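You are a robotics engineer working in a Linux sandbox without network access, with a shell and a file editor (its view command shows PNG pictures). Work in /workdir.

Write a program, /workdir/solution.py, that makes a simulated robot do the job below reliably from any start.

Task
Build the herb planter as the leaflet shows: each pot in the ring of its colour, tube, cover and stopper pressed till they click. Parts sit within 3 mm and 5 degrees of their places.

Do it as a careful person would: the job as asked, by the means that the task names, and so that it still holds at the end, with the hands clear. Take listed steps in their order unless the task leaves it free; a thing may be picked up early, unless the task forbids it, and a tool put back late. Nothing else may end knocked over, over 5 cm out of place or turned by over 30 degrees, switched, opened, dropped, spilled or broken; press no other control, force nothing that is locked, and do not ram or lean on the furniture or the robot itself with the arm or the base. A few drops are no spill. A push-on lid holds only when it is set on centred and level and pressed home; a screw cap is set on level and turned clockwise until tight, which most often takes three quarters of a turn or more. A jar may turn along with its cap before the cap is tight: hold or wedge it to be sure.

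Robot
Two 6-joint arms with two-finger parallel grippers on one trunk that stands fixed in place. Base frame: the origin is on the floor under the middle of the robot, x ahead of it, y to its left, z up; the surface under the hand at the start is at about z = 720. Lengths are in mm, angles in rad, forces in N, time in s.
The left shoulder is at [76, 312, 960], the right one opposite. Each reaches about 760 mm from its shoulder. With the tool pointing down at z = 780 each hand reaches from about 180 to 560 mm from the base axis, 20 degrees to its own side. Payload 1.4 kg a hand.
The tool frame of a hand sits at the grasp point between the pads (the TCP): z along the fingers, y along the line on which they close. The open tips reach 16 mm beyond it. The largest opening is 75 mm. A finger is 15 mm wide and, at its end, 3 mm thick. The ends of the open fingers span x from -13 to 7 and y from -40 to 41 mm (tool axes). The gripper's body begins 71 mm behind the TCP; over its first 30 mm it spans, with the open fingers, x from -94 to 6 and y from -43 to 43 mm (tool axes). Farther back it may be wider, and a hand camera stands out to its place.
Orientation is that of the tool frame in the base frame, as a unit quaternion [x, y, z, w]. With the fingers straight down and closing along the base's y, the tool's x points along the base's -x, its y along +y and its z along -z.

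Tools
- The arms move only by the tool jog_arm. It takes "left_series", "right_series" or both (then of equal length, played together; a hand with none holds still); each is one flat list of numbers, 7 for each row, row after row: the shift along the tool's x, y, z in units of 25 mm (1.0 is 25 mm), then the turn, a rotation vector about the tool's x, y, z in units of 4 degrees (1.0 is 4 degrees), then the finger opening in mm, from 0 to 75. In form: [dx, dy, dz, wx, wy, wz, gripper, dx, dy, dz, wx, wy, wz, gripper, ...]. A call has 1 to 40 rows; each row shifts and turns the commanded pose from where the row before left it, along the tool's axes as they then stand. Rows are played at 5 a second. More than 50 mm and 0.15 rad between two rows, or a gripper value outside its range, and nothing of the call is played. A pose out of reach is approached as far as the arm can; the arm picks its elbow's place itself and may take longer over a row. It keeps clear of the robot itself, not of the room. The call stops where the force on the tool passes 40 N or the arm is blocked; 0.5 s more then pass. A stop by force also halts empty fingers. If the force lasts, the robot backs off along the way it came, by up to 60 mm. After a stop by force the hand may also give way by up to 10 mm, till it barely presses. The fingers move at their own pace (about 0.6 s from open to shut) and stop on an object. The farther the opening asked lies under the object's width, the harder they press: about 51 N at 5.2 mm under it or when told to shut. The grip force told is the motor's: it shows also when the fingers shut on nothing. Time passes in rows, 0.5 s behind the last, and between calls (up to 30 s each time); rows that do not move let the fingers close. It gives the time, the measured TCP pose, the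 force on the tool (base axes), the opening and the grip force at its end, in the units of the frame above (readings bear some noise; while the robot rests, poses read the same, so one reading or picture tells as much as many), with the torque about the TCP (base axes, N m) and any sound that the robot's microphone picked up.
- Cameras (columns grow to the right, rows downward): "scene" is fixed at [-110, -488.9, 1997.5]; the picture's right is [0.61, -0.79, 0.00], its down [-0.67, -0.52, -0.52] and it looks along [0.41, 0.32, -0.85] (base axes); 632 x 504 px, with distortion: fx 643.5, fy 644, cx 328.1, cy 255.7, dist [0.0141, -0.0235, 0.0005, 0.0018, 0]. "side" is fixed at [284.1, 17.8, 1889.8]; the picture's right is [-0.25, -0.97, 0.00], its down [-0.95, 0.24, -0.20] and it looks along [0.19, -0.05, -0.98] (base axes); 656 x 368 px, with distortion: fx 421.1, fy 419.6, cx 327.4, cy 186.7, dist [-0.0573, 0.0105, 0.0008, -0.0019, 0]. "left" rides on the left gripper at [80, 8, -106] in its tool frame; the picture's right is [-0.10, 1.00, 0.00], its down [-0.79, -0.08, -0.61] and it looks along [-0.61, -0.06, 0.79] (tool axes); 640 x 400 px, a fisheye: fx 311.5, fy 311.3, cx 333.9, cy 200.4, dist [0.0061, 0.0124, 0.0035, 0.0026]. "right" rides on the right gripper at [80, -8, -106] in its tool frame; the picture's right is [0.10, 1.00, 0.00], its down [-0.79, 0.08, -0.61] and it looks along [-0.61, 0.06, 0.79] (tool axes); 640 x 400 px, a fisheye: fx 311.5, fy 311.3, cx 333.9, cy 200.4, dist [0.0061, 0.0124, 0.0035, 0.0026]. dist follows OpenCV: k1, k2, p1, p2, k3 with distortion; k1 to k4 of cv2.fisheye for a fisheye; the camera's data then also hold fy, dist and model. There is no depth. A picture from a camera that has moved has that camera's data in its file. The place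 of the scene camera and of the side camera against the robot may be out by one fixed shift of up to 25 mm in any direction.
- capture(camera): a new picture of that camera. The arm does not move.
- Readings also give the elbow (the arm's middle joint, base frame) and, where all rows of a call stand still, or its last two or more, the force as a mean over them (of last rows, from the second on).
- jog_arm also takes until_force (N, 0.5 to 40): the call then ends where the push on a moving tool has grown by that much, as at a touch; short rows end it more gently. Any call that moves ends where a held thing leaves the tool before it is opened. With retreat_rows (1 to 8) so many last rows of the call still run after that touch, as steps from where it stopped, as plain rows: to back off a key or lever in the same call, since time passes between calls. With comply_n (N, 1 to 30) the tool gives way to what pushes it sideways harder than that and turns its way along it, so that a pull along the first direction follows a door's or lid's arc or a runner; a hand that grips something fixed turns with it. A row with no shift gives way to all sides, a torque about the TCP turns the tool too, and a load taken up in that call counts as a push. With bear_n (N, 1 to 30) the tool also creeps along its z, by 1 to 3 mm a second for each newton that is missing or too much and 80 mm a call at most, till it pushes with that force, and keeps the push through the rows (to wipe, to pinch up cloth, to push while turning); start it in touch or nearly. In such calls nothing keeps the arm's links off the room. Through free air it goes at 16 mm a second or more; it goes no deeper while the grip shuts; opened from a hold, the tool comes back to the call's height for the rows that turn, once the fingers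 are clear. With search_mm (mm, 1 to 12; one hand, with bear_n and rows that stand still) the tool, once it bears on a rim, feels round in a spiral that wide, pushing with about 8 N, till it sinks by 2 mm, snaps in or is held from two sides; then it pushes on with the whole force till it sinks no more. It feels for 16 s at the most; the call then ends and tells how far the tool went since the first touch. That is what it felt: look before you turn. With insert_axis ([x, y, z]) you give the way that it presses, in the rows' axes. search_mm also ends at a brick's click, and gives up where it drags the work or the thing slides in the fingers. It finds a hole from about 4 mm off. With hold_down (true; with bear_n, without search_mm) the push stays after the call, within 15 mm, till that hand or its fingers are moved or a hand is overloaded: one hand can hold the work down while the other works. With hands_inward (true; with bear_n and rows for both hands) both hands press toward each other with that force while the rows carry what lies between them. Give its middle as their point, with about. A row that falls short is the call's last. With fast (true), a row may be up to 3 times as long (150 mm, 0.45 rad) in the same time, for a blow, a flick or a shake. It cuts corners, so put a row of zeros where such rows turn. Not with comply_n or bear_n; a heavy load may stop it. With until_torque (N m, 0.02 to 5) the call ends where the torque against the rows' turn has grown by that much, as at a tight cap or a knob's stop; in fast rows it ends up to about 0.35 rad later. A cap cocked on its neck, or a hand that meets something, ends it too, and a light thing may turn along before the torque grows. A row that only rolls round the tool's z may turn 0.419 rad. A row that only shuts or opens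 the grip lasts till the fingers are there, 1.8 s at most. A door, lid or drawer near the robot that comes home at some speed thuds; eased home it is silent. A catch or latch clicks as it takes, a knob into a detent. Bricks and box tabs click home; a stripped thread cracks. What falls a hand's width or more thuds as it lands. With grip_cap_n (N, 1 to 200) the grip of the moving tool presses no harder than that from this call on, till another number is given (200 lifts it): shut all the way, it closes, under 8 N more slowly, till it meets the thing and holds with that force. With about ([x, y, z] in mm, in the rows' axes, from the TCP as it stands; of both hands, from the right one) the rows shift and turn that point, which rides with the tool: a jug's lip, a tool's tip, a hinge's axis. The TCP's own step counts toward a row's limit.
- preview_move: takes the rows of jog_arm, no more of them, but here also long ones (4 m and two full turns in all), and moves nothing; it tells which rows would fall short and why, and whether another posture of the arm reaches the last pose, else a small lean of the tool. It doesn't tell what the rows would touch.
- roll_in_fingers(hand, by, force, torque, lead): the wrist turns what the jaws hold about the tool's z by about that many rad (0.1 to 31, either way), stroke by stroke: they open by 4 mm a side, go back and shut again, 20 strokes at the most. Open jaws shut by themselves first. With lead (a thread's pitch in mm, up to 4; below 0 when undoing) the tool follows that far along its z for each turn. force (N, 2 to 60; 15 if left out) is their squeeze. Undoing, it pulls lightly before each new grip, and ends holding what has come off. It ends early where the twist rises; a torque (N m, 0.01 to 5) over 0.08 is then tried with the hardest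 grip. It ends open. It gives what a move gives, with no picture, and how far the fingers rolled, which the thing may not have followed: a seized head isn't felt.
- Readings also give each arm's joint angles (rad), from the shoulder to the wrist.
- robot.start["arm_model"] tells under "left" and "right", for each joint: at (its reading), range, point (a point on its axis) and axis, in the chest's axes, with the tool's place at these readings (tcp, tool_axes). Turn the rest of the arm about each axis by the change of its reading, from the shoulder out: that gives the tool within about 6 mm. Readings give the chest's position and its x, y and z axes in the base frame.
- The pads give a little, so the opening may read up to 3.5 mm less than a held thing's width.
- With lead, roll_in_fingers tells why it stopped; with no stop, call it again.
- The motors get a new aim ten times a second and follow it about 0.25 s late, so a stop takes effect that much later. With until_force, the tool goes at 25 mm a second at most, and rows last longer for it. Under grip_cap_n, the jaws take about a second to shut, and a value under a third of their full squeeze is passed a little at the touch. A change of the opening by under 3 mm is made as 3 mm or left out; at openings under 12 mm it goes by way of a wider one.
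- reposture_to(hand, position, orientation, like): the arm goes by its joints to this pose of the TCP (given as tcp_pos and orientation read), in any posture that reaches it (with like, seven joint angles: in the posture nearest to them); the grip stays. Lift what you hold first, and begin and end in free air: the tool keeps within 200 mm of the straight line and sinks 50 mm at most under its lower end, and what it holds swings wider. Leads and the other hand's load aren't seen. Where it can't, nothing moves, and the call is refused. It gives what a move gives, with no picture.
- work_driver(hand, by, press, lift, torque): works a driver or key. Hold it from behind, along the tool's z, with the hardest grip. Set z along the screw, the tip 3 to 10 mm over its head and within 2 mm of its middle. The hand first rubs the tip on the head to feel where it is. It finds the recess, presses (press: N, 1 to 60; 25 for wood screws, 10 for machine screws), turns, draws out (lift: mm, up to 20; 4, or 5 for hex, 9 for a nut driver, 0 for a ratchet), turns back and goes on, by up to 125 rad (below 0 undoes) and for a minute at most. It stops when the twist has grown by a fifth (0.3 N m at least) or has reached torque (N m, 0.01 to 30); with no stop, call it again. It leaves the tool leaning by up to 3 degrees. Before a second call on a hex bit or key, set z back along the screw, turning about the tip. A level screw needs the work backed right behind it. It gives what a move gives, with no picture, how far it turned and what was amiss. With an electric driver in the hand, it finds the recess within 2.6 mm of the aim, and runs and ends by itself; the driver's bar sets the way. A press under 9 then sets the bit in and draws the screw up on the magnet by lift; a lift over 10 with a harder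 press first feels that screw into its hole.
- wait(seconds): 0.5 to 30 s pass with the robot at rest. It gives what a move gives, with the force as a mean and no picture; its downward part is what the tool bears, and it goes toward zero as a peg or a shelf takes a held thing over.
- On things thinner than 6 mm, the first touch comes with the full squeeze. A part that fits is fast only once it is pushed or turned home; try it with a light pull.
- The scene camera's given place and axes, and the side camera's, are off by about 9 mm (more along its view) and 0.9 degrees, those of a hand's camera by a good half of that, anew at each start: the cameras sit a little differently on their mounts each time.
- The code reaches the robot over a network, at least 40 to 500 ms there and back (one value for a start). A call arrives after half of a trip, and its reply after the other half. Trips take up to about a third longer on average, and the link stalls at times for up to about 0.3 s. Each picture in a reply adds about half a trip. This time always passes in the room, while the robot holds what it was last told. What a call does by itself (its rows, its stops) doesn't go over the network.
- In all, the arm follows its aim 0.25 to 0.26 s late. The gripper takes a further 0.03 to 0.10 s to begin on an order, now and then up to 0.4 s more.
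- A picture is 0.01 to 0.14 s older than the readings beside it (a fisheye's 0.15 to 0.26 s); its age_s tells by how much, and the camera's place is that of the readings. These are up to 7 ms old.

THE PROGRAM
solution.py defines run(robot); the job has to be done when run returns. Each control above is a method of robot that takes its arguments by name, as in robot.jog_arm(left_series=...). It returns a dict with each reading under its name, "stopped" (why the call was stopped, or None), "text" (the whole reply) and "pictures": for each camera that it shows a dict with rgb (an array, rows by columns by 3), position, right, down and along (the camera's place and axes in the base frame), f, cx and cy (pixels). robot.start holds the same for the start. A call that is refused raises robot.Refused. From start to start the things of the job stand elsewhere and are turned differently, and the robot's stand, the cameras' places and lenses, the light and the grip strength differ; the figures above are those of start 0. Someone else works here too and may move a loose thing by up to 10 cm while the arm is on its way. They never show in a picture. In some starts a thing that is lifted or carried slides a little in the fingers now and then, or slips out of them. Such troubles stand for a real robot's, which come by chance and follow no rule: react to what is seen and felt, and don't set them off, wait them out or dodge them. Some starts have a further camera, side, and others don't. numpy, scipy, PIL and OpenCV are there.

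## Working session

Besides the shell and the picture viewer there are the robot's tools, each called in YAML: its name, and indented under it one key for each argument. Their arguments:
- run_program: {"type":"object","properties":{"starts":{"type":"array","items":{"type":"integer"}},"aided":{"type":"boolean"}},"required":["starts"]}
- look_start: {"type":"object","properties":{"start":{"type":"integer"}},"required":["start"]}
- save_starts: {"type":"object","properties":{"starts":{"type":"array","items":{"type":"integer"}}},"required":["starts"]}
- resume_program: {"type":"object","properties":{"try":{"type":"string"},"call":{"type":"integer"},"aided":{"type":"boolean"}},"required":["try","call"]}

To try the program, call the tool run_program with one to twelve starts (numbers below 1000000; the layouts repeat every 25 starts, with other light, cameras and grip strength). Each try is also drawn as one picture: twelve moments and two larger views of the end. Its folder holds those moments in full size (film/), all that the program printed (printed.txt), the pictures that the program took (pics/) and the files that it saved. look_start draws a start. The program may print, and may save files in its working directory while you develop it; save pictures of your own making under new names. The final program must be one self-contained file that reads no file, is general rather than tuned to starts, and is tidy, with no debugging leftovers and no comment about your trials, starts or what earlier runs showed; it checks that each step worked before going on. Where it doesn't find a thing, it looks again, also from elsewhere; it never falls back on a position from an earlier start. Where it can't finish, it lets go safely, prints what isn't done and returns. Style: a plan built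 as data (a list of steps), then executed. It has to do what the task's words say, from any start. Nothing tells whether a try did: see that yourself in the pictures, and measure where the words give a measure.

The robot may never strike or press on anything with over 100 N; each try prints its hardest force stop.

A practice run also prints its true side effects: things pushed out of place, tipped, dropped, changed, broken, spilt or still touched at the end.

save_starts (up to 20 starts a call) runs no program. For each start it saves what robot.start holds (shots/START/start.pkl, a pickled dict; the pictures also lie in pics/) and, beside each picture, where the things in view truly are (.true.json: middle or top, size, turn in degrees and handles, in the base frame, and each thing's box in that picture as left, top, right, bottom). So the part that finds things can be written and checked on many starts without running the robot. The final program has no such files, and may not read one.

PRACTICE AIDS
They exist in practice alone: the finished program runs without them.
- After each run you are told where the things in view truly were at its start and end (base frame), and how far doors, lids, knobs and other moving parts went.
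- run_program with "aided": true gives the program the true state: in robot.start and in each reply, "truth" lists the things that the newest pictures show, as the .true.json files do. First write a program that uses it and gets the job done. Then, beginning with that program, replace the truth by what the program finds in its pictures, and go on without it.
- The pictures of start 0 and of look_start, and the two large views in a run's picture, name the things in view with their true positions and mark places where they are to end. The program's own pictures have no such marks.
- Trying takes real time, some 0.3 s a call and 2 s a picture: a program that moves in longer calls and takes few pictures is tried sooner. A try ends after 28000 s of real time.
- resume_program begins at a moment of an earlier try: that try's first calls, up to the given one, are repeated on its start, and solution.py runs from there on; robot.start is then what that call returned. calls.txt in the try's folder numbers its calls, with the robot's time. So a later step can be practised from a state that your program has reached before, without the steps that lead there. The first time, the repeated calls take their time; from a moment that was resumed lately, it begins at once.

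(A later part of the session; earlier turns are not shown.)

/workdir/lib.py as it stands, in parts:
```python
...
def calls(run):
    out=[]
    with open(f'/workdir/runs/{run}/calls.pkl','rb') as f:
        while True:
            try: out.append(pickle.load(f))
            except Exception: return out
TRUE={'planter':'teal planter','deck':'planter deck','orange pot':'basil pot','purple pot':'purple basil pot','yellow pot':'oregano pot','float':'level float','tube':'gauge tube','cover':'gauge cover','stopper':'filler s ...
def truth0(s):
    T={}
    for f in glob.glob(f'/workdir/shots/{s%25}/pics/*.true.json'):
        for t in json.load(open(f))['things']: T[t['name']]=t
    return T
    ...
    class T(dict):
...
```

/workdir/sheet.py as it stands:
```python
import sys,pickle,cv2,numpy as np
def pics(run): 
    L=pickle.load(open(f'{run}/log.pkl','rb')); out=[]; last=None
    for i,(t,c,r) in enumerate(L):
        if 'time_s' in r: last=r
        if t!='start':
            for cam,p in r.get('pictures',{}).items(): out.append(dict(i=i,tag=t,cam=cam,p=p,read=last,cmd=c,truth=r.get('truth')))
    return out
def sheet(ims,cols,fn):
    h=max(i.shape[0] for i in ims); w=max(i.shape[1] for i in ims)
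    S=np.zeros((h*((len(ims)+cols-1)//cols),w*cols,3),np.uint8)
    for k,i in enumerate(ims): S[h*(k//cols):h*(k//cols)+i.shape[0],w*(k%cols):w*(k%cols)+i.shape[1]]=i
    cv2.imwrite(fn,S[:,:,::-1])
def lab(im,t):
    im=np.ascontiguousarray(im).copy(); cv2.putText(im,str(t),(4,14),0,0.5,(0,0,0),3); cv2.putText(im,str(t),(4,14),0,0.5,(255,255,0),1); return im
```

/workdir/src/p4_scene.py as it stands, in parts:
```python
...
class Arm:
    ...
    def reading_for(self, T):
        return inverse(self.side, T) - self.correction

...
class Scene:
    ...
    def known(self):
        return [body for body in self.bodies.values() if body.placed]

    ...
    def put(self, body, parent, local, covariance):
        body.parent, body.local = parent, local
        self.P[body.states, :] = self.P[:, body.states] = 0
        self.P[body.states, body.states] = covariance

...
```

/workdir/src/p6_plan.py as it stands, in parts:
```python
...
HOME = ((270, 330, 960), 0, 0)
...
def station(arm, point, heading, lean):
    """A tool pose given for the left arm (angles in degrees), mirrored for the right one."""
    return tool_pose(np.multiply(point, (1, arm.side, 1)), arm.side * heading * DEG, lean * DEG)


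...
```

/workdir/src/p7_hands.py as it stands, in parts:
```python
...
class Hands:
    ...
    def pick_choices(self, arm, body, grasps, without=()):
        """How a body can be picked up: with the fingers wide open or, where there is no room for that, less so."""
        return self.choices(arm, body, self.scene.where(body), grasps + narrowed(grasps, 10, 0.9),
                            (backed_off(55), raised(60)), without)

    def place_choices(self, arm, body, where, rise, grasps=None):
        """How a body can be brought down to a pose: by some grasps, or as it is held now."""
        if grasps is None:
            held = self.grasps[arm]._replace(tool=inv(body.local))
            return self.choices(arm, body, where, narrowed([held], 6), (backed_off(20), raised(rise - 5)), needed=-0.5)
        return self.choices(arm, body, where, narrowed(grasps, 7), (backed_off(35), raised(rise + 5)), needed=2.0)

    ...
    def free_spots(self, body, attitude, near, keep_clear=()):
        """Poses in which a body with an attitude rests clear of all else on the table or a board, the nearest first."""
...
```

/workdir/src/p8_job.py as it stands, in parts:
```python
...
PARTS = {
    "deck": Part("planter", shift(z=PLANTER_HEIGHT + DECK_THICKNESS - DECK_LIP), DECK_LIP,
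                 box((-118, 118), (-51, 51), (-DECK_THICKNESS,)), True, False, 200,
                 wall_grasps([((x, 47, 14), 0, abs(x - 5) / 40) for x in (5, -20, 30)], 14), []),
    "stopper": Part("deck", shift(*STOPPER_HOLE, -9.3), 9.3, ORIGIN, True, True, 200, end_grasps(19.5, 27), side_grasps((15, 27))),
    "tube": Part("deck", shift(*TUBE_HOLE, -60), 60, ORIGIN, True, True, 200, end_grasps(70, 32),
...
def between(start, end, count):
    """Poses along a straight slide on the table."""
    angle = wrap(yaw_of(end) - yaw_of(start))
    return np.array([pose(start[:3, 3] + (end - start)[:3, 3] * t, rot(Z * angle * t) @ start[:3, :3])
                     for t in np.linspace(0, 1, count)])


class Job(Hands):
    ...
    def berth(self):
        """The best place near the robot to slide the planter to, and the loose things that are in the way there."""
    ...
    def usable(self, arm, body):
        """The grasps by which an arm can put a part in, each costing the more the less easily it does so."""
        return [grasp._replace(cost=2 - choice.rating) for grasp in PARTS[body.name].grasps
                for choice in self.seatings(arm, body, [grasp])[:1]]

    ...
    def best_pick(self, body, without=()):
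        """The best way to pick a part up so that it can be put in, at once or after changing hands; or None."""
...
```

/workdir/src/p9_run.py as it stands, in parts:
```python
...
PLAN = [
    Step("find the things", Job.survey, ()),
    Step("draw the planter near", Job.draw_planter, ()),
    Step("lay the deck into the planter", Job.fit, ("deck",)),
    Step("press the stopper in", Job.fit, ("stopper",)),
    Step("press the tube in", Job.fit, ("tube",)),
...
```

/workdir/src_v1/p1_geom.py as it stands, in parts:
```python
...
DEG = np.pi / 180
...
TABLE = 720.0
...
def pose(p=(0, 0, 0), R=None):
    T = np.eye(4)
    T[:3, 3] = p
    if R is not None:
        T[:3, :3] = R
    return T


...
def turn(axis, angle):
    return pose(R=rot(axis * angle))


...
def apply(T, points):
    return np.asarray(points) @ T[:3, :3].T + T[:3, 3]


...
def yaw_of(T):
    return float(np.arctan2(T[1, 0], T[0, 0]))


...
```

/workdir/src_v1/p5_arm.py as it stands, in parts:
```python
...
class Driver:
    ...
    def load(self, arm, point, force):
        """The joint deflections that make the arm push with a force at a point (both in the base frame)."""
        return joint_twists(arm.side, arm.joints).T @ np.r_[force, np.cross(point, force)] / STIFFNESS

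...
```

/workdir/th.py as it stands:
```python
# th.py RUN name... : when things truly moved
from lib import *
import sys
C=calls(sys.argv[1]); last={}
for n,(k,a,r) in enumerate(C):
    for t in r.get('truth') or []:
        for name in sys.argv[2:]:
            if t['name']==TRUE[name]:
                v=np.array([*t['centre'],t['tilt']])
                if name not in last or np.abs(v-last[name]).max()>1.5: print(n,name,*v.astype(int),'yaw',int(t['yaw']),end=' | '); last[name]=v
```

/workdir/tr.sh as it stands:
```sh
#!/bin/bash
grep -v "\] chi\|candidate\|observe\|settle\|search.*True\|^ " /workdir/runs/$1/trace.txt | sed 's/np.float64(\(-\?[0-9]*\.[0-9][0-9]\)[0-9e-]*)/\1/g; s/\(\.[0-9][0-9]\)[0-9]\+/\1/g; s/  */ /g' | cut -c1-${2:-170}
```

```bash
cd /workdir && export OMP_NUM_THREADS=1; python th.py 021_start1 planter deck | fold -w 220 | head -20; echo; python th.py 021_start0 planter deck stopper | fold -w 220 | head -20; python - <<'E'
import json,glob
t=json.load(open(glob.glob('/workdir/shots/0/pics/*scene.true.json')[0]))
for x in t['things']: print({k:v for k,v in x.items() if k!='box'})
E
```

```text
0 planter 565 50 755 0 yaw -90 | 0 deck 371 -239 751 0 yaw -88 | 67 planter 388 37 755 0 yaw -89 | 103 deck 369 -239 797 1 yaw -88 | 106 deck 380 34 833 1 yaw -87 | 108 deck 380 36 832 1 yaw -88 | 111 deck 386 31 825 1 y
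aw -89 | 115 deck 386 32 825 5 yaw -90 | 119 deck 385 33 823 6 yaw -90 | 123 deck 386 36 813 5 yaw -89 | 125 deck 389 35 817 7 yaw -89 | 126 deck 389 36 805 2 yaw -89 | 130 deck 386 34 814 3 yaw -89 | 131 deck 386 34 816
 3 yaw -89 | 134 deck 389 27 831 5 yaw -89 | 136 deck 389 27 829 5 yaw -89 | 142 deck 389 29 812 5 yaw -89 | 144 deck 391 37 813 7 yaw -89 | 145 deck 389 37 806 2 yaw -89 | 149 deck 386 35 814 3 yaw -89 | 153 deck 387 34
 829 6 yaw -90 | 155 deck 389 36 814 5 yaw -89 | 157 deck 391 35 817 7 yaw -89 | 158 deck 389 36 805 2 yaw -89 | 162 deck 384 33 814 3 yaw -89 | 166 deck 394 32 831 4 yaw -90 | 174 deck 393 33 817 4 yaw -89 | 176 deck 38
6 26 809 4 yaw -89 | 177 deck 387 27 806 1 yaw -89 | 182 deck 383 23 814 2 yaw -89 | 187 deck 390 30 831 5 yaw -90 | 189 deck 388 28 813 5 yaw -89 | 191 deck 391 37 814 7 yaw -89 | 192 deck 389 38 805 2 yaw -89 | 196 dec
k 385 34 813 3 yaw -89 | 200 deck 392 27 832 4 yaw -89 | 202 deck 393 28 811 4 yaw -89 | 204 deck 391 33 811 5 yaw -90 | 205 deck 392 34 811 1 yaw -89 | 209 deck 387 30 816 2 yaw -89 | 213 deck 384 28 853 3 yaw -89 | 215
 deck 392 31 843 1 yaw -89 | 216 deck 393 32 840 1 yaw -89 | 220 deck 394 31 830 1 yaw -89 | 225 deck 390 32 829 5 yaw -89 | 228 deck 391 34 829 5 yaw -89 | 229 deck 389 36 829 5 yaw -89 | 231 deck 391 34 828 5 yaw -89 |
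 233 deck 390 36 813 5 yaw -89 | 235 deck 391 35 817 7 yaw -89 | 236 deck 389 36 806 2 yaw -89 | 240 deck 385 33 814 4 yaw -89 | 244 deck 391 27 832 5 yaw -90 | 246 deck 390 28 813 5 yaw -89 | 249 deck 391 35 814 8 yaw -
89 | 250 deck 389 37 806 3 yaw -89 | 254 deck 385 34 813 4 yaw -89 | 258 deck 389 33 825 6 yaw -90 | 262 deck 391 36 816 5 yaw -89 | 264 deck 391 35 818 8 yaw -89 | 265 deck 389 36 806 2 yaw -89 | 269 deck 385 33 814 4 y
aw -89 | 273 deck 393 33 830 4 yaw -90 | 275 deck 393 32 828 4 yaw -89 | 281 deck 394 33 817 4 yaw -89 | 283 deck 386 25 808 4 yaw -89 | 284 deck 387 26 807 1 yaw -89 | 288 deck 383 22 814 3 yaw -89 | 292 deck 391 27 834
 5 yaw -90 | 294 deck 390 28 832 5 yaw -89 | 296 deck 390 29 813 5 yaw -89 | 298 deck 391 37 815 7 yaw -89 | 299 deck 389 38 805 2 yaw -89 | 303 deck 386 36 814 3 yaw -89 | 304 deck 386 36 816 3 yaw -89 | 308 deck 391 27
 829 4 yaw -89 | 310 deck 394 26 827 4 yaw -90 | 312 deck 393 27 812 5 yaw -89 | 314 deck 392 33 810 6 yaw -89 | 315 deck 393 33 811 2 yaw -89 | 319 deck 387 29 818 2 yaw -89 | 323 deck 384 27 854 3 yaw -89 | 325 deck 39
0 30 843 1 yaw -89 | 326 deck 393 32 841 0 yaw -89 | 330 deck 394 32 831 0 yaw -89 | 334 deck 391 35 829 5 yaw -89 | 336 deck 391 35 827 4 yaw -89 | 340 deck 389 36 812 4 yaw -89 | 342 deck 390 35 818 7 yaw -89 | 343 dec
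k 389 36 806 2 yaw -89 | 347 deck 384 33 813 4 yaw -89 | 351 deck 390 27 830 5 yaw -89 | 353 deck 390 27 813 5 yaw -89 | 355 deck 392 36 815 7 yaw -89 | 356 deck 390 38 806 3 yaw -89 | 360 deck 386 36 815 4 yaw -89 | 364
 deck 391 33 828 5 yaw -90 | 366 deck 390 33 818 5 yaw -89 | 368 deck 402 21 813 5 yaw -89 | 369 deck 403 22 804 1 yaw -88 | 373 deck 402 21 812 2 yaw -88 | 377 deck 392 32 818 4 yaw -89 | 378 deck 392 32 815 4 yaw -89 |
 379 deck 393 33 813 3 yaw -89 | 381 deck 391 30 810 5 yaw -90 | 382 deck 394 31 812 2 yaw -89 | 386 deck 388 27 819 2 yaw -89 | 390 deck 395 25 833 5 yaw -89 | 394 deck 390 26 812 5 yaw -88 | 396 deck 392 35 815 8 yaw -
89 | 397 deck 390 37 807 3 yaw -89 | 401 deck 386 35 815 5 yaw -89 | 405 deck 391 25 824 4 yaw -89 | 407 deck 394 27 813 5 yaw -89 | 409 deck 392 33 810 5 yaw -89 | 410 deck 392 37 811 1 yaw -89 | 414 deck 387 34 818 2 y
aw -89 | 418 deck 384 31 852 3 yaw -89 | 420 deck 388 28 841 2 yaw -89 | 421 deck 391 31 841 1 yaw -89 | 425 deck 393 31 833 1 yaw -89 | 429 deck 389 34 829 5 yaw -89 | 431 deck 390 36 813 4 yaw -89 | 433 deck 391 35 817
 7 yaw -88 | 434 deck 390 36 806 2 yaw -89 | 438 deck 385 33 815 4 yaw -89 | 442 deck 391 27 830 5 yaw -89 | 444 deck 390 27 813 5 yaw -89 | 446 deck 392 35 815 7 yaw -89 | 447 deck 390 37 806 3 yaw -89 | 451 deck 386 35
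 813 5 yaw -89 | 455 deck 391 31 824 6 yaw -89 | 457 deck 389 31 815 5 yaw -89 | 459 deck 402 24 816 6 yaw -89 | 460 deck 403 23 804 1 yaw -89 | 465 deck 402 22 812 2 yaw -88 | 469 deck 395 31 823 4 yaw -88 | 471 deck 39

0 planter 594 -75 755 0 yaw -95 | 0 deck 403 -327 751 0 yaw -91 | 0 stopper 342 112 741 0 yaw 136 | 52 planter 540 -64 755 0 yaw -93 | 83 planter 373 -67 756 1 yaw -90 | 122 deck 403 -327 794 1 yaw -91 | 125 deck 369 -55
 838 1 yaw -89 | 130 deck 370 -59 828 1 yaw -89 | 134 deck 371 -57 828 5 yaw -90 | 136 deck 371 -59 825 5 yaw -90 | 138 deck 371 -58 812 6 yaw -90 | 140 deck 376 -68 811 6 yaw -90 | 141 deck 375 -68 806 2 yaw -90 | 145 d
eck 376 -68 817 3 yaw -90 | 149 deck 372 -76 832 6 yaw -90 | 151 deck 372 -76 828 6 yaw -90 | 157 deck 374 -74 813 5 yaw -90 | 159 deck 377 -66 816 7 yaw -90 | 160 deck 375 -66 806 3 yaw -90 | 164 deck 377 -65 817 3 yaw 
-90 | 168 deck 372 -69 830 6 yaw -91 | 174 deck 370 -68 814 6 yaw -91 | 176 deck 373 -68 817 7 yaw -92 | 177 deck 371 -67 809 4 yaw -91 | 181 deck 370 -68 821 4 yaw -91 | 185 deck 372 -71 835 4 yaw -91 | 187 deck 373 -74
 831 3 yaw -91 | 193 deck 375 -70 816 4 yaw -91 | 195 deck 371 -69 815 6 yaw -90 | 196 deck 373 -68 805 1 yaw -90 | 200 deck 370 -70 817 1 yaw -90 | 204 deck 374 -75 833 5 yaw -90 | 206 deck 373 -76 831 5 yaw -90 | 211 d
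eck 373 -76 829 6 yaw -90 | 212 deck 373 -76 813 5 yaw -90 | 214 deck 377 -68 815 7 yaw -90 | 215 deck 375 -67 805 2 yaw -90 | 219 deck 377 -66 818 2 yaw -90 | 223 deck 376 -76 827 4 yaw -91 | 225 deck 376 -78 825 4 yaw 
-90 | 231 deck 373 -77 810 3 yaw -90 | 234 deck 373 -77 807 2 yaw -90 | 238 deck 374 -76 818 2 yaw -90 | 242 deck 375 -75 858 2 yaw -90 | 244 deck 369 -75 841 2 yaw -90 | 245 deck 373 -72 839 1 yaw -90 | 249 deck 373 -71
 828 1 yaw -91 | 253 deck 373 -69 831 5 yaw -91 | 255 deck 372 -69 829 5 yaw -91 | 259 deck 370 -67 813 6 yaw -91 | 261 deck 377 -68 815 6 yaw -91 | 262 deck 375 -68 805 2 yaw -90 | 266 deck 374 -68 804 0 yaw -90 | {'name': 'teal planter', 'centre': [594.0, -75.0, 755.0], 'size': [250.0, 116.0, 70.0], 'yaw': -95.0, 'tilt': 0, 'foot_top_z': [720.0, 790.0]}
{'name': 'planter deck', 'centre': [403.0, -327.0, 751.0], 'size': [250.0, 116.0, 43.0], 'yaw': -91.0, 'tilt': 0, 'foot_top_z': [730.0, 773.0]}
{'name': 'basil pot', 'centre': [580.0, 196.0, 778.0], 'size': [54.0, 54.0, 95.0], 'yaw': 60.0, 'tilt': 0, 'foot_top_z': [730.0, 825.0]}
{'name': 'purple basil pot', 'centre': [450.0, 159.0, 777.0], 'size': [54.0, 54.0, 93.0], 'yaw': -12.0, 'tilt': 0, 'foot_top_z': [730.0, 823.0]}
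{'name': 'oregano pot', 'centre': [486.0, 312.0, 776.0], 'size': [54.0, 54.0, 92.0], 'yaw': -16.0, 'tilt': 0, 'foot_top_z': [730.0, 822.0]}
{'name': 'level float', 'centre': [591.0, -370.0, 779.0], 'size': [17.0, 17.0, 98.0], 'yaw': -90.0, 'tilt': 0, 'foot_top_z': [730.0, 828.0]}
{'name': 'gauge tube', 'centre': [498.0, -276.0, 745.0], 'size': [32.0, 30.0, 86.0], 'yaw': -33.0, 'tilt': 88, 'foot_top_z': [728.0, 761.0]}
{'name': 'gauge cover', 'centre': [543.0, -402.0, 747.0], 'size': [34.0, 34.0, 49.0], 'yaw': 162.0, 'tilt': 90, 'foot_top_z': [730.0, 764.0]}
{'name': 'filler stopper', 'centre': [342.0, 112.0, 741.0], 'size': [27.0, 27.0, 23.0], 'yaw': 136.0, 'tilt': 0, 'foot_top_z': [730.0, 753.0]}
{'name': 'red towel', 'centre': [549.0, 502.0, 742.0], 'corners': [[592.0, 391.0, 734.0], [650.0, 538.0, 728.0], [435.0, 603.0, 726.0], [506.0, 397.0, 746.0]], 'top_z': 780.0, 'own_corners': [[506.0, 397.0, 746.0], [638.0, 437.0, 723.0], [559.0, 464.0, 780.0], [450.0, 609.0, 723.0]], 'lies_open': 0.19}
{'name': 'planter parts board', 'centre': [511.0, -359.0, 734.0], 'size': [270.0, 320.0, 28.0], 'yaw': -90.0, 'tilt': 0, 'foot_top_z': [720.0, 748.0]}
{'name': 'herb pot board', 'centre': [488.0, 240.0, 725.0], 'size': [270.0, 320.0, 10.0], 'yaw': -88.0, 'tilt': 0, 'foot_top_z': [720.0, 730.0]}
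```

```bash
cd /workdir && cat tv.py; ls runs/021_start1; ls runs/021_start1/film
```

```text
# tv.py NAMES(,) FILTER RUN... : refit logged tracks with the present shapes and draw them
from lib import *
import sys
def refit(t,shape=None,wide=0):
    shape=shape or t['shape']; pic=t.pic; S=t['S']+spread(wide,wide,pose(shape.centre))
    return pic.fit(shape,t['ex'],S,t['scr'],t['T'] if t['q'] else pic.slide(shape,t['ex'],t['scr'],12))
def show(t,fit,size=330,shape=None):
    pic=t.pic; shape=shape or t['shape']; T=fit.pose if fit else t['ex']
    c=apply(T,shape.centre); uv=pic.project(c); r=max(20,1.15*shape.radius*311/norm(c)); k=size/2/r
    M=np.array([[k,0,size/2-k*uv[0]],[0,k,size/2-k*uv[1]]])
    im=cv2.warpAffine(np.clip(255*(pic.rgb/255)**.75,0,255).astype(np.uint8),M,(size,size),flags=cv2.INTER_CUBIC)
    e,seen=pic.visible_edges(shape,T,t['scr'])
    if len(e):
        px,n=pic.trace(T,e); gap,con,like=pic.find_edges(px,n,e[:,COLOUR],2)
        for (u,v),g,c_,l in zip(px@M[:,:2].T+M[:,2],gap,con,like):
            cv2.circle(im,(int(u*8),int(v*8)),9,(255,255,0) if l<.3 else (0,200,255) if c_<.055 else (255,0,0) if abs(g)>1 else (0,255,0),-1,cv2.LINE_AA,3)
    return lab(im,'%s %s:%d q%s>%.2f s%.1f'%(t['name'],t['run'][2:].replace('start',''),t['n'],t['q'] and round(float(t['q']),2),fit.quality if fit else 0,seen))
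if __name__=='__main__':
    ims=[]
    for run in sys.argv[3:]:
        for t in tracks(run):
            n,q,d,held=t['n'],t['q'],norm(apply(t['ex'],t['shape'].centre)),t['parent'] in SIDE
            if t['name'] in sys.argv[1].split(',') and eval(sys.argv[2]): ims.append(t)
    print(len(ims)); ims=[ims[i] for i in np.unique(np.linspace(0,len(ims)-1,min(18,len(ims))).astype(int))]
    sheet([show(t,refit(t)) for t in ims],min(6,len(ims)),'v/a.jpg')
calls.pkl
calls.txt
film
film.png
pics
printed.txt
solution.py
trace.txt
tracks.pkl
00_0s.png
01_46s.png
02_120s.png
03_189s.png
04_291s.png
05_446s.png
06_715s.png
07_880s.png
08_1083s.png
09_1336s.png
10_1642s.png
11_1939s.png
```

```bash
cd /workdir && ./tr.sh 021_start1 200 | grep  "level\|TROUBLE\|DONE\|released\|before\|home deck" | tail -32 | cut -c1-190; echo; ./tr.sh 021_start5 200 | grep  "level\|TROUBLE\|DONE\|released\|before\|home deck" | head -14; python th.py 021_start5 planter | cut -c1-600;  echo; ./tr.sh 021_start7 200 | grep  "level\|TROUBLE\|DONE\|released\|before\|home deck\|stopped" | head -24
```

```text
[835] home deck 0 [2.49 2.77 0.59] [-2.1, 0.7, 2.4]
[837] home deck 6 [2.89 1.71 0.69] [0.0, -0.9, 10.2]
[839] home deck 12 [2.27 0.08 0.61] [-1.7, -0.7, 15.8]
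[843] before release deck [3.25 1.08 0.38]
[849] released deck [3.91 1.66 0.64] T:deck [391.0, 31.0, 803.0] y-87 t0 T:planter [391.0, 31.0, 755.0] y-87 t0
[849] DONE lay the deck into the planter
[916] before release stopper [ 0.28 -0.11 0.14]
[921] released stopper [ 0.3 -0.05 0.04] T:stopper [359.0, 130.0, 800.0] y71 t0 T:deck [392.0, 31.0, 803.0] y-88 t0
[921] DONE press the stopper in
[1008] before release tube [2.26 0.81 1.42]
[1013] released tube [0.46 0.26 0.14] T:tube [410.0, 132.0, 780.0] y64 t0 T:deck [392.0, 31.0, 803.0] y-88 t0
[1013] DONE press the tube in
[1077] before release float [1.07 3.6 0.27]
[1082] released float [7.26 7.71 2.69] T:float [408.0, 140.0, 798.0] y-36 t0 T:tube [408.0, 140.0, 788.0] y62 t0
[1165] before release float [1.03 2.48 0.17]
[1171] released float [0.78 0.86 0.47] T:float [408.0, 140.0, 798.0] y-48 t0 T:tube [408.0, 140.0, 788.0] y62 t0
[1171] DONE stand the float in the tube
[1274] before release cover [0.32 0.19 0.15]
[1279] released cover [ 0.1 -0. 0.06] T:cover [408.0, 141.0, 846.0] y174 t0 T:tube [408.0, 141.0, 788.0] y62 t0
[1279] DONE press the cover on
[1324] before release orange pot [1.64 1.21 0.48]
[1329] released orange pot [13.17 1.96 10.84] T:orange pot [371.0, 89.0, 808.0] y-30 t0 T:deck [387.0, 40.0, 811.0] y-90 t0
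[1373] before release orange pot [0.76 0.93 0.26]
[1378] released orange pot [0.65 1.9 0.36] T:orange pot [370.0, 88.0, 808.0] y-45 t0 T:deck [387.0, 41.0, 811.0] y-90 t0
[1378] DONE set the orange pot in its ring
[1432] before release purple pot [0.67 1.02 0.09]
[1437] released purple pot [0.61 2.01 0.42] T:purple pot [372.0, 21.0, 807.0] y-152 t0 T:deck [387.0, 41.0, 811.0] y-90 t0
[1437] DONE set the purple pot in its ring
[1492] before release yellow pot [0.55 0.38 1.03]
[1497] released yellow pot [0.52 1.79 0.55] T:yellow pot [372.0, -47.0, 806.0] y-32 t0 T:deck [387.0, 40.0, 811.0] y-90 t0
[1497] DONE set the yellow pot in its ring
[1498] DONE take the hands away

[42] DONE find the things
[77] DONE draw the planter near
[135] level [9.41 0.46 5.51 8.3 0.4 2.17 9.4 3.04 5.94 8.29 2.98 2.6 ] [2.6, 0.6, 2.3]
[153] level [-6.42 1.5 4.59 -4.05 1.47 3.23 -6.49 -4.01 3.12 -4.12 -4.05 1.77] [3.8, 1.7, 2.2]
[168] level [-2.88 0.71 6.07 -3.79 0.69 4.76 -2.9 2.79 3.99 -3.81 2.78 2.67] [2.6, 5.5, 2.6]
[187] level [-2.85 -0.54 6.81 -4.06 -0.63 11.08 -2.94 2.48 1.37 -4.14 2.38 5.64] [-2.6, -0.6, 0.5]
[207] level [-5.48 0.62 6.82 -5.59 0.61 5.88 -5.49 0.86 4.71 -5.6 0.86 3.76] [3.2, 2.1, 4.0]
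[226] level [-5.46 -0.56 4.05 -6.78 -0.62 7.19 -5.5 2.56 1.6 -6.81 2.5 4.74] [-3.8, -3.0, 1.3]
[230] TROUBLE lay the deck into the planter the deck does not go in
[249] level [-4.93 0.43 8.11 -5.4 0.42 6.62 -4.94 1.5 5.59 -5.42 1.49 4.1 ] [0.7, 5.0, 2.0]
[262] level [-1.31 0.63 7.85 -1.93 0.63 6.96 -1.35 2.11 11.95 -1.97 2.1 11.06] [3.2, 3.1, 4.7]
[277] level [ 5.6 -0.48 10.41 4.32 -0.54 6.98 5.56 2.39 6.9 4.27 2.32 3.47] [2.1, 1.3, 4.0]
[294] level [4.04 0.18 4.67 3.92 0.16 6.79 4.04 0.47 4.32 3.92 0.45 6.44] [-2.9, -2.8, 1.8]
[307] level [ 0.14 -6.59 10.92 -1.35 -6.69 6.73 0.08 -3.01 14.48 -1.4 -3.11 10.3 ] [3.5, 1.6, 6.5]
0 planter 546 -6 755 0 yaw -84 | 64 planter 390 13 756 1 yaw -91 | 464 planter 392 13 755 0 yaw -91 | 

[42] DONE find the things
[77] DONE draw the planter near
[102] heard/stopped None stopped in row 6 (right hand): the held thing left the tool; the commanded pose is now the measured one
[103] TROUBLE lay the deck into the planter the right arm was stopped on its way
[146] level [ 0.44 1.64 1.09 0.97 1.62 -0.69 0.35 0.53 7.31 0.88 0.51 5.52] [2.3, 3.6, 3.6]
[159] level [-0.65 1.59 1.7 0.09 1.56 -0.67 -0.75 0.03 8.25 -0.01 -0. 5.88] [2.8, 2.6, 3.0]
[173] level [ 0.99 1.97 1.18 1.8 1.95 -0.7 0.88 0.24 8.24 1.69 0.22 6.36] [3.1, 2.9, 4.1]
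[186] level [-0.53 0.26 5.62 -0.33 0.23 8.12 -0.56 -0.1 1.54 -0.36 -0.13 4.05] [-1.2, -0.2, 2.9]
[205] level [ 6.48 -4.94 5.75 6.83 -5.14 -0.47 6.07 -4.9 19.77 6.41 -5.09 13.55] [3.4, 1.0, 4.9]
[218] level [ 1.29 -0.84 -0.44 0.87 -0.9 3.09 0.97 -0.3 11.89 0.55 -0.36 15.43] [-2.2, -1.6, 4.3]
[222] TROUBLE lay the deck into the planter the deck does not go in
[242] level [ 9.45 -0.57 4.51 8.85 -0.59 2.29 9.45 0.82 4.01 8.84 0.79 1.79] [1.7, 0.2, 3.3]
[256] level [-2.11 -0.25 3.53 -1.74 -0.28 1.32 -2.32 -0.9 13.48 -1.95 -0.92 11.27] [2.8, 2.8, 3.8]
[269] level [ 9.66 -0.51 5.55 9.82 -0.56 2.25 9.66 -0.9 5.18 9.82 -0.95 1.89] [3.0, 0.4, 3.0]
[284] level [ 4.65 -1.61 2.39 5.04 -1.62 3.53 4.65 -2.52 1.7 5.04 -2.53 2.84] [-1.6, -2.9, 0.7]
[286] home deck 0 [4.06 2.68 0.27] [-3.8, -3.9, 0.7]
[288] home deck 6 [4.28 1.64 0.27] [-0.9, -1.8, 10.5]
[290] home deck 12 [4.78 1.2 0.42] [-3.8, -3.2, 16.1]
[294] before release deck [5.12 2.88 0.64]
[300] released deck [5.78 2.83 0.65] T:deck [373.0, -61.0, 803.0] y-90 t0 T:planter [374.0, -50.0, 755.0] y-90 t0
[300] DONE lay the deck into the planter
[309] TROUBLE press the stopper in there is no way to grip the stopper
[317] TROUBLE press the stopper in there is no way to grip the stopper
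[324] TROUBLE press the stopper in there is no way to grip the stopper
```

```bash
cd /workdir && export OMP_NUM_THREADS=1; awk -F'[][]' '$2>=1013 && $2<=1171' runs/021_start1/trace.txt | grep -v "\] chi\|candidate\|settle\|observe" | sed 's/np.float64(\(-\?[0-9]*\.[0-9][0-9]\)[0-9e-]*)/\1/g; s/  */ /g' | cut -c1-170 | head -50; python th.py 021_start1 deck tube float | tr '|' '\n' | awk '$1>1000 && $1<1180' | tr '\n' '|'
```

```text
[1013] released tube [0.46 0.26 0.14] T:tube [410.0, 132.0, 780.0] y64 t0 T:deck [392.0, 31.0, 803.0] y-88 t0
[1013] DONE press the tube in
[1022] fetch float right 0.8814370612144071 18 [ -0.81 -0.21 -0.55 -0.25 0.97 0. 0.53 0.14 -0.84 521.37 -240.14 830.78]
[1037] take miss float [-0.98 1.82 0.15]
[1038] gripped 12.0 52.9
[1042] in hand float 0.89607024 [-3.26 0.01 0.47 0. 0.03 0. ]
[1046] in hand float 0.8704128 [-3.68 -0.04 1.32 0. 0.03 0. ]
[1050] in hand float 0.90909094 [-3.77 -0.04 1.83 0. 0.02 -0. ]
[1055] in hand float 0.8235215 [-4.94 -0.05 2.04 0. 0.03 -0. ]
[1055] peck float 0 bias 0.0 [-2.19 1.98 0.26] [ 0.86 -0.36 -2.24] 0.5 [2.8, 2.0, 1.1]
[1058] in hand float 0.8938953 [-3.5 0.02 2.51 0. 0. -0. ]
[1058] further [ 0.24 -14.46 1.19] [3.6, 2.5, 1.4]
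[1060] home float 0 [ 0.5 54.49 0.29] [-1.2, -1.9, 1.4]
[1062] home float 0 [ 1.86 42.32 0.38] [0.0, -0.3, 0.6]
[1064] home float 0 [ 1.27 29.8 0.3 ] [-0.9, -1.0, 1.0]
[1066] home float 0 [ 2.22 18.45 0.44] [0.2, 0.5, 2.0]
[1068] home float 0 [1.82 6.52 0.46] [0.6, 0.2, 1.4]
[1070] home float 0 [2.43 6.13 0.52] [-1.0, -1.6, 5.3]
[1072] home float 6 [0.45 4.3 0.23] [-1.8, -0.7, 11.2]
[1074] home float 12 [2.38 2.58 0.3 ] [-1.0, -1.1, 16.2]
[1077] in hand float 0 [-3.49 0.01 2.52 0. 0. 0. ]
[1077] before release float [1.07 3.6 0.27]
[1082] released float [7.26 7.71 2.69] T:float [408.0, 140.0, 798.0] y-36 t0 T:tube [408.0, 140.0, 788.0] y62 t0
[1091] fetch float left 0.8452111260937393 18 [ -0.64 -0.75 -0.16 -0.76 0.65 -0.02 0.12 0.11 -0.99 396.16 138.16 857.64]
[1104] take miss float [-2.11 -0.76 0.49]
[1108] take miss float [0.07 0.44 3.05]
[1112] take miss float [-0.34 0.42 1.36]
[1113] gripped 12.0 53.3
[1116] in hand float 0.9347826 [-6.53 1.58 -1.37 0.02 0.07 0. ]
[1120] in hand float 0.9130435 [-7.02 1.31 -0.95 0.01 0.08 0. ]
[1125] in hand float 0.8906868 [-7.17 1.13 -0.36 0.01 0.07 0. ]
[1133] in hand float 0.8578271 [-6.83 0.84 -0.61 0.01 0.07 0. ]
[1134] peck float 0 bias 0.0 [-5.33 -1. -1.45] [-7.18 -1.34 -0.18] 0.4 [2.7, -1.0, 9.2]
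[1140] in hand float 0.82316107 [-5.9 0.63 0.04 0. 0.05 -0. ]
[1141] peck float 1 bias 2.6 [ 1.48 0.47 -5.78] [ 0.87 0.86 -5.87] 0.5 [0.7, 0.1, 0.4]
[1144] in hand float 0.8028169 [-6.46 0.61 0.67 0. 0.07 0. ]
[1145] further [ 0.97 -9.56 0.1 ] [1.9, -0.8, 0.9]
[1147] home float 0 [ 1.3 58.99 0.3 ] [0.7, -0.1, 1.9]
[1149] home float 0 [ 1.2 44.84 0.4 ] [-0.9, 0.6, 1.4]
[1151] home float 0 [ 2.16 30.35 0.5 ] [-0.6, 1.2, 1.5]
[1153] home float 0 [ 1.03 15.86 0.1 ] [0.4, -1.2, 2.2]
[1155] home float 0 [1.03 3.26 0.14] [0.6, -0.9, 4.8]
[1157] home float 0 [0.94 2.49 0.18] [0.1, 0.7, 6.3]
[1159] home float 6 [1.38 2.04 0.24] [1.8, -0.4, 12.8]
[1161] home float 12 [1.57 1.08 0.11] [-1.4, -0.5, 17.9]
[1164] in hand float 0 [-6.5 0.64 1.06 0. 0.07 0. ]
[1165] before release float [1.03 2.48 0.17]
[1171] released float [0.78 0.86 0.47] T:float [408.0, 140.0, 798.0] y-48 t0 T:tube [408.0, 140.0, 788.0] y62 t0
[1171] DONE stand the float in the tube
 1039 float 530 -243 820 1 yaw -88 | 1043 float 402 128 895 1 yaw -25 | 1044 float 405 132 896 0 yaw -25 | 1047 float 409 133 893 0 yaw -25 | 1048 float 410 132 891 0 yaw -25 | 1051 float 412 131 894 0 yaw -25 | 1053 float 410 132 868 1 yaw -26 | 1056 float 410 131 856 1 yaw -26 | 1059 float 410 132 842 2 yaw -26 | 1061 float 410 133 828 2 yaw -26 | 1063 float 411 133 815 2 yaw -26 | 1065 float 411 132 804 2 yaw -26 | 1067 float 411 132 791 2 yaw -26 | 1079 deck 387 40 811 0 yaw -90 | 1079 float 408 140 798 0 yaw -36 | 1079 tube 408 140 788 0 yaw 62 | 1114 float 406 141 929 0 yaw -36 | 1117 float 406 141 912 1 yaw -48 | 1118 float 407 140 910 1 yaw -50 | 1122 float 407 140 900 1 yaw -50 | 1127 float 405 138 900 0 yaw -50 | 1131 float 402 141 880 1 yaw -49 | 1135 float 400 142 895 1 yaw -49 | 1136 float 409 139 896 1 yaw -50 | 1138 float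 410 140 873 0 yaw -49 | 1142 float 410 140 869 1 yaw -49 | 1146 float 409 140 855 1 yaw -49 | 1148 float 409 140 840 1 yaw -49 | 1150 float 409 140 826 1 yaw -48 | 1152 float 409 140 811 1 yaw -48 | 1154 float 408 141 798 1 yaw -48 |
```

```bash
cd /workdir && export OMP_NUM_THREADS=1; python - <<'E'
from lib import *
C=calls('021_start1')
for n in range(1072,1084):
    k,a,r=C[n]
    tr={t['name']:(t['centre'],t['yaw'],t['tilt']) for t in r.get('truth') or [] if t['name'] in ('planter deck','teal planter','level float')}
    print(n,k,len(a.get('right_series',[]))//7,r.get('time_s'),r.get('right_tcp_pos'),r.get('right_force'),r.get('right_gripper_width'),r.get('heard'),tr)
ims=[]
for n in range(1074,1084):
    k,a,r=C[n]
    if k=='capture': ims.append(lab(r['pictures'][a['camera']]['rgb'].copy(),'%d %s'%(n,a['camera'])))
sheet(ims,2,'v/a.jpg')
E
```

```text
1072 wait 0 1379.2 [409.6, 133.9, 847.3] [-1.8, -0.7, 11.2] 12.0 None {'teal planter': ([391.0, 31.0, 755.0], -87.0, 0), 'planter deck': ([392.0, 31.0, 803.0], -88.0, 0), 'level float': ([411.0, 133.0, 790.0], -26.0, 2)}
1073 jog_arm 7 1381.3 [406.5, 134.6, 845.7] [0.3, -1.0, 17.4] 12.0 None {'teal planter': ([391.0, 31.0, 755.0], -87.0, 0), 'planter deck': ([392.0, 31.0, 803.0], -88.0, 0), 'level float': ([411.0, 133.0, 790.0], -26.0, 2)}
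1074 wait 0 1382.5 [406.5, 134.6, 845.7] [-1.0, -1.1, 16.2] 12.0 None {'teal planter': ([391.0, 31.0, 755.0], -87.0, 0), 'planter deck': ([392.0, 31.0, 803.0], -88.0, 0), 'level float': ([411.0, 133.0, 790.0], -26.0, 2)}
1075 jog_arm 15 1386.2 [410.8, 134.8, 849.6] [-1.5, -2.1, 1.1] 12.0 None {'teal planter': ([391.0, 31.0, 755.0], -87.0, 0), 'planter deck': ([392.0, 31.0, 803.0], -88.0, 0), 'level float': ([411.0, 133.0, 790.0], -26.0, 2)}
1076 wait 0 1387.4 [410.8, 134.8, 849.6] [-2.3, -2.0, 1.3] 12.0 None {'teal planter': ([391.0, 31.0, 755.0], -87.0, 0), 'planter deck': ([392.0, 31.0, 803.0], -88.0, 0), 'level float': ([411.0, 133.0, 790.0], -26.0, 2)}
1077 capture 0 None None None None None {'teal planter': ([391.0, 31.0, 755.0], -87.0, 0), 'planter deck': ([392.0, 31.0, 803.0], -88.0, 0), 'level float': ([411.0, 133.0, 790.0], -26.0, 2)}
1078 jog_arm 1 1388.7 [410.8, 134.8, 849.9] [0.0, -0.6, 0.6] 12.0 None {'teal planter': ([391.0, 31.0, 755.0], -87.0, 0), 'planter deck': ([392.0, 31.0, 803.0], -88.0, 0), 'level float': ([411.0, 133.0, 790.0], -26.0, 2)}
1079 jog_arm 4 1390.3 [411.7, 141.7, 866.4] [-0.4, 1.0, 2.1] 33.8 None {'teal planter': ([386.0, 32.0, 755.0], -85.0, 0), 'planter deck': ([387.0, 40.0, 811.0], -90.0, 0), 'level float': ([408.0, 140.0, 798.0], -36.0, 0)}
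1080 jog_arm 7 1392.4 [409.2, 110.6, 898.8] [2.5, 4.4, -0.2] 33.8 None {'teal planter': ([386.0, 32.0, 755.0], -85.0, 0), 'planter deck': ([387.0, 40.0, 811.0], -90.0, 0), 'level float': ([408.0, 140.0, 798.0], -36.0, 0)}
1081 wait 0 1393.6 [409.0, 110.0, 898.6] [2.2, 3.3, 0.3] 33.8 None {'teal planter': ([386.0, 32.0, 755.0], -85.0, 0), 'planter deck': ([387.0, 40.0, 811.0], -90.0, 0), 'level float': ([408.0, 140.0, 798.0], -36.0, 0)}
1082 capture 0 None None None None None {'teal planter': ([386.0, 32.0, 755.0], -85.0, 0), 'planter deck': ([387.0, 40.0, 811.0], -90.0, 0), 'level float': ([408.0, 140.0, 798.0], -36.0, 0)}
1083 jog_arm 17 1398.1 [275.3, -332.0, 960.4] [1.3, -1.4, -0.3] 33.8 None {'teal planter': ([386.0, 32.0, 755.0], -85.0, 0), 'planter deck': ([387.0, 40.0, 811.0], -90.0, 0), 'level float': ([408.0, 140.0, 798.0], -36.0, 0)}
```

View /workdir/v/a.jpg

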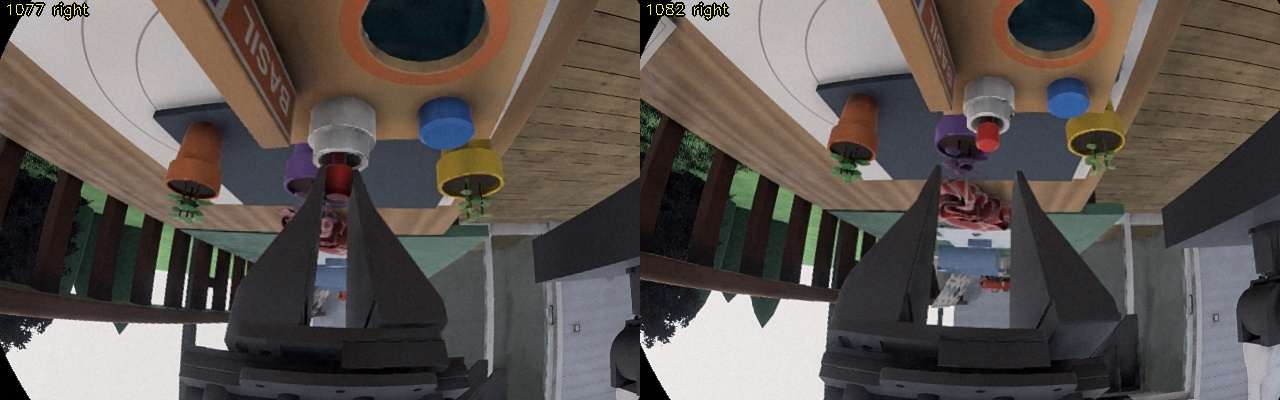

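```bash
cd /workdir && export OMP_NUM_THREADS=1; cat > plan_all.py <<'E'
# offline check of the planning on layouts, from the true places (lying parts get a random direction)
from lib import *
import sys,time
class Fake:
    Refused=Exception
    def __init__(s,n): s.start=pickle.load(open(f'/workdir/shots/{n%25}/start.pkl','rb'))
def setup(n,seed=0):
    rng=np.random.default_rng(seed*100+n); job=Job(Fake(n)); sc=job.scene; T=truth0(n)
    for arm in job.arms: arm.joints=arm.reading_for(station(arm,*HOME)); arm.grip=arm.opening=75
    for name,b in sc.bodies.items():
        if name=='cups': continue
        t=T.get(TRUE[name])
        if t is None: print('no truth',name); continue
        c=np.array(t['centre']); z0=t['foot_top_z'][0]
        if b.round and t['tilt']>60 and t['tilt']<120:
            R=turn(Z,rng.uniform(0,6.28))@b.shape.rests[-1][0]
        elif b.round and t['tilt']>=120: R=b.shape.rests[1][0]
        else: R=turn(Z,t['yaw']*DEG)@b.shape.rests[0][0]
        m=apply(R,b.shape.centre); W=pose((c[0]-m[0],c[1]-m[1],TABLE if 'board' in name else max(TABLE,z0)))@R
        sc.put(b,None,W,0)
    sc.put(sc['cups'],sc['parts board'],np.eye(4),0)
    return job
def moved(job):
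    sc=job.scene; pl=sc['planter']; notes=[]
    for _ in range(4):
        start=pl.local; goal,bl=job.berth()
        if not bl: break
        b=bl[0]; part=PARTS[b.name]; st=sc.where(b); ok=False
        picks=sorted([c for arm in job.arms for c in job.pick_choices(arm,b,part.grasps+part.other_grasps)],key=lambda c:-c.rating)[:12]
        for where in itertools.islice(job.free_spots(b,st,apply(st,b.shape.centre),[(pl.shape,T) for T in between(start,goal,16)]),60):
            if any(job.place_choices(c.arm,b,where,45,[c.grasp]) for c in picks): b.local=where; ok=True; break
        notes.append('aside %s %s'%(b.name,ok and b.local[:2,3].round()))
        if not ok: break
    pl.local=goal; notes.append('berth %s %d'%(goal[:2,3],yaw_of(goal)/DEG))
    return notes
if __name__=='__main__':
  for n in map(int,sys.argv[1:]):
    job=setup(n); sc=job.scene; t0=time.time(); out=moved(job)
    for step in PLAN[2:]:
        name=step.arguments[0]; b=sc[name]
        lying=[o for o in sc.known() if o.round and not o.parent and abs(o.local[2,2])<.5]
        c=job.best_pick(b); nudge=c is None
        if nudge: c=job.best_pick(b,lying)
        direct=c and any(c.grasp.tool is g.tool for g in job.usable(c.arm,b))
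        out.append('%s:%s'%(name[:4],'NONE(%s)'%[len(job.usable(a,b)) for a in job.arms] if c is None else '%s%s%s%.1f'%(c.arm.name[0],'' if direct else '>','!'*nudge,c.rating)))
        sc.put(b,sc[PARTS[name].host],PARTS[name].seat,0)
        if name=='deck': b.top=798
    print(n,*out,'%ds'%(time.time()-t0),flush=True)
E
(python plan_all.py $(seq 0 12) > /tmp/a.txt 2>&1 &  python plan_all.py $(seq 13 24) > /tmp/b.txt 2>&1; wait); cat /tmp/a.txt /tmp/b.txt
```

```text
0 berth [375. -46.] -90 deck:r1.8 stop:r1.2 tube:r>-0.0 floa:r1.1 cove:r0.1 oran:l1.4 purp:l1.5 yell:l1.3 12s
1 berth [375.  38.] -90 deck:r1.8 stop:l1.1 tube:r>0.1 floa:r0.9 cove:r>0.5 oran:l1.5 purp:l1.8 yell:l1.5 14s
2 berth [375. -10.] -90 deck:r1.9 stop:NONE([5, 5]) tube:r>-0.6 floa:r1.1 cove:r>0.7 oran:l1.7 purp:l1.7 yell:l1.5 14s
3 berth [375.   2.] -90 deck:r1.9 stop:l1.1 tube:r>-0.8 floa:r0.9 cove:r>0.4 oran:l1.8 purp:l1.7 yell:l1.2 12s
4 berth [375. -46.] -90 deck:r1.1 stop:l1.3 tube:r>-0.4 floa:r1.1 cove:r>0.0 oran:l1.5 purp:l1.5 yell:l1.1 12s
5 berth [375.  14.] -90 deck:r1.9 stop:l1.5 tube:r>-1.7 floa:r0.9 cove:r>-0.0 oran:l1.5 purp:l1.8 yell:l1.5 11s
6 berth [ 375. -130.] -92 deck:r1.4 stop:r0.4 tube:NONE([5, 5]) floa:r1.1 cove:r>-0.6 oran:r1.5 purp:l1.3 yell:r1.3 12s
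7 berth [375. -46.] -90 deck:r1.5 stop:l1.5 tube:r>-0.5 floa:r1.1 cove:r>0.6 oran:l1.7 purp:l1.5 yell:l1.3 13s
8 aside yellow pot [461. 224.] berth [375. -10.] -90 deck:r1.4 stop:l1.5 tube:NONE([3, 5]) floa:r1.1 cove:r>0.6 oran:l1.6 purp:l1.6 yell:l0.3 14s
9 berth [ 375. -130.] -90 deck:r1.9 stop:r1.5 tube:r>-2.9 floa:r1.3 cove:r>0.5 oran:l1.3 purp:l1.3 yell:r0.4 12s
10 berth [375. -46.] -90 deck:r1.9 stop:l1.5 tube:r>-0.6 floa:r1.1 cove:r>0.6 oran:l1.8 purp:l1.5 yell:l1.3 14s
11 aside yellow pot [441. 190.] berth [375. -22.] -89 deck:r1.4 stop:l1.5 tube:NONE([3, 5]) floa:r1.1 cove:r>-0.9 oran:l>-0.9 purp:l1.5 yell:l>0.9 16s
12 berth [375. -10.] -93 deck:r1.9 stop:l1.5 tube:r>0.0 floa:r1.0 cove:r>0.6 oran:l1.7 purp:l1.7 yell:l1.1 14s
13 berth [375.   2.] -90 deck:r0.8 stop:l1.5 tube:r>-0.4 floa:r0.9 cove:r>-0.6 oran:l1.9 purp:l>0.5 yell:l1.5 21s
14 berth [375. -34.] -90 deck:r1.7 stop:l1.5 tube:r>0.0 floa:r1.1 cove:r>0.6 oran:l1.8 purp:l1.5 yell:l>1.0 18s
15 aside deck [ 320. -365.] berth [375. -82.] -90 deck:r1.9 stop:l1.5 tube:r>-0.3 floa:r1.1 cove:r0.5 oran:l1.6 purp:l1.5 yell:r1.4 13s
16 berth [375.   2.] -90 deck:r1.9 stop:l1.5 tube:r>-0.8 floa:r0.9 cove:r>0.2 oran:l1.8 purp:l1.3 yell:l1.5 12s
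17 aside deck [ 365. -335.] berth [375. -46.] -88 deck:r1.9 stop:l1.5 tube:r>-0.1 floa:r1.1 cove:r>0.6 oran:l1.8 purp:l1.4 yell:l1.3 17s
18 aside deck [ 335. -275.] berth [375.   2.] -90 deck:r1.9 stop:l1.1 tube:r>0.1 floa:r0.9 cove:r>0.7 oran:l1.9 purp:l1.7 yell:l1.5 16s
19 berth [375. -34.] -90 deck:r1.9 stop:l1.5 tube:r>-0.0 floa:r1.1 cove:r>-0.4 oran:l1.5 purp:l1.5 yell:l1.3 13s
20 aside deck False berth [375. -10.] -90 deck:r1.9 stop:l1.5 tube:r>0.1 floa:r1.1 cove:r>-0.0 oran:NONE([9, 9]) purp:l1.7 yell:l1.3 17s
no truth pot board
21 berth [395. -46.] -90 deck:r1.7 stop:l1.5 tube:NONE([3, 5]) floa:r0.9 cove:r>0.3 oran:l1.7 purp:l1.5 yell:l1.3 11s
22 berth [375.   2.] -90 deck:r1.8 stop:l1.1 tube:r>-1.2 floa:r0.9 cove:r>0.7 oran:l1.9 purp:l1.7 yell:l1.5 14s
23 berth [375.   2.] -90 deck:r1.9 stop:l1.5 tube:r>0.0 floa:r0.9 cove:r>-0.0 oran:l1.9 purp:l1.5 yell:l-0.4 15s
24 aside deck [ 350. -275.] berth [375. -10.] -90 deck:r1.9 stop:l1.5 tube:r>-0.8 floa:r1.1 cove:r0.8 oran:l1.9 purp:l1.7 yell:l1.4 10s
```

```bash
cd /workdir && export OMP_NUM_THREADS=1; grep "stopper" runs/021_start0/trace.txt | grep -v "\] chi" | sed 's/np.float64(\(-\?[0-9]*\.[0-9][0-9]\)[0-9e-]*)/\1/g; s/  */ /g' | cut -c1-200 | sed -n '1,8p;$p'; awk -F'[][]' '$2>=279 && $2<=290' runs/021_start0/trace.txt | grep -v "\] chi" | cut -c1-200; grep "stopper" runs/021_start7/trace.txt | grep  "candidate\|search" | cut -c1-200 | head -5;  awk -F'[][]' '$2>=300 && $2<=310' runs/021_start7/trace.txt | grep -v "\] chi" | cut -c1-200
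```

```text
[42] candidate stopper [355. 102. 732.] [ 0. 0. -1.] 1.42 [0.97, None, None, None, None, None, 0.92, None, 0.82, 0.91]
[42] candidate stopper [358. 112. 742.] [0. 0. 1.] 1.12 [0.92, None, None, None, None, None, None, 0.9, None, 0.95]
[42] candidate stopper [353. 107. 734.] [ 0.8 -0.6 0. ] 1.06 [0.92, None, None, None, None, None, 0.65, None, 0.95, 0.74]
[42] candidate stopper [354. 110. 744.] [0.5 0.9 0. ] 0.79 [0.92, None, None, None, None, None, 0.84, None, None, 0.68]
[42] candidate stopper [355. 117. 744.] [-0.2 -1. 0. ] 0.56 [0.92, None, None, None, None, None, 0.85, None, 0.64, 0]
[42] search stopper True [ 0.05 -0.16 -0.99 356.69 109.31 749.87]
[81] observe right {'planter': 0.98, 'stopper': 0.59}
[95] observe right {'planter': 0.96, 'tube': 0.93, 'stopper': 0.71}
[323] TROUBLE press the stopper in there is no way to grip the stopper
[279] observe left {'planter': 0.8, 'deck': 0.85, 'purple pot': 0.92, 'stopper': 0.72}
[279] released deck [4.75 1.02 1.08]  T:deck [374.0, -68.0, 803.0] y-90 t0  T:planter [374.0, -67.0, 755.0] y-90 t0
[279] DONE lay the deck into the planter
[284] observe left {'stopper': 0.93, 'orange pot': 0.58, 'purple pot': 0.86}
[288] observe left {'stopper': 0.89, 'deck': 0.96, 'purple pot': 0.93, 'yellow pot': 0.81}
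[288] TROUBLE press the stopper in there is no way to grip the stopper
[42] candidate stopper [398. 255. 742.] [ 0.  0. -1.] 1.16 [0.98, None, None, None, None, None, 0.86, 0.97, None, None]
[42] candidate stopper [395. 252. 742.] [0. 0. 1.] 1.04 [0.98, None, None, None, None, None, 0.82, 0.88, None, None]
[42] candidate stopper [397. 254. 744.] [-0.9 -0.5  0. ] 0.47 [0.86, None, None, None, None, None, 0.67, 0.59, None, None]
[42] candidate stopper [390. 256. 744.] [ 0.9 -0.5  0. ] -0.09 [0.86, None, None, None, None, None, 0, None, None, 0]
[42] candidate stopper [393. 251. 744.] [0.9 0.5 0. ] 0.06 [0.75, None, None, None, None, None, 0, 0.6, None, None]
[300] observe left {'planter': 1.0, 'deck': 0.81, 'yellow pot': 0.67}
[300] released deck [5.78 2.83 0.65]  T:deck [373.0, -61.0, 803.0] y-90 t0  T:planter [374.0, -50.0, 755.0] y-90 t0
[300] DONE lay the deck into the planter
[305] observe left {'stopper': 0.92, 'orange pot': 0.85, 'purple pot': 0, 'yellow pot': 0.81}
[309] observe left {'stopper': 0.97, 'deck': 0.93, 'orange pot': 0.88, 'purple pot': 0, 'yellow pot': 0.95}
[309] TROUBLE press the stopper in there is no way to grip the stopper
```

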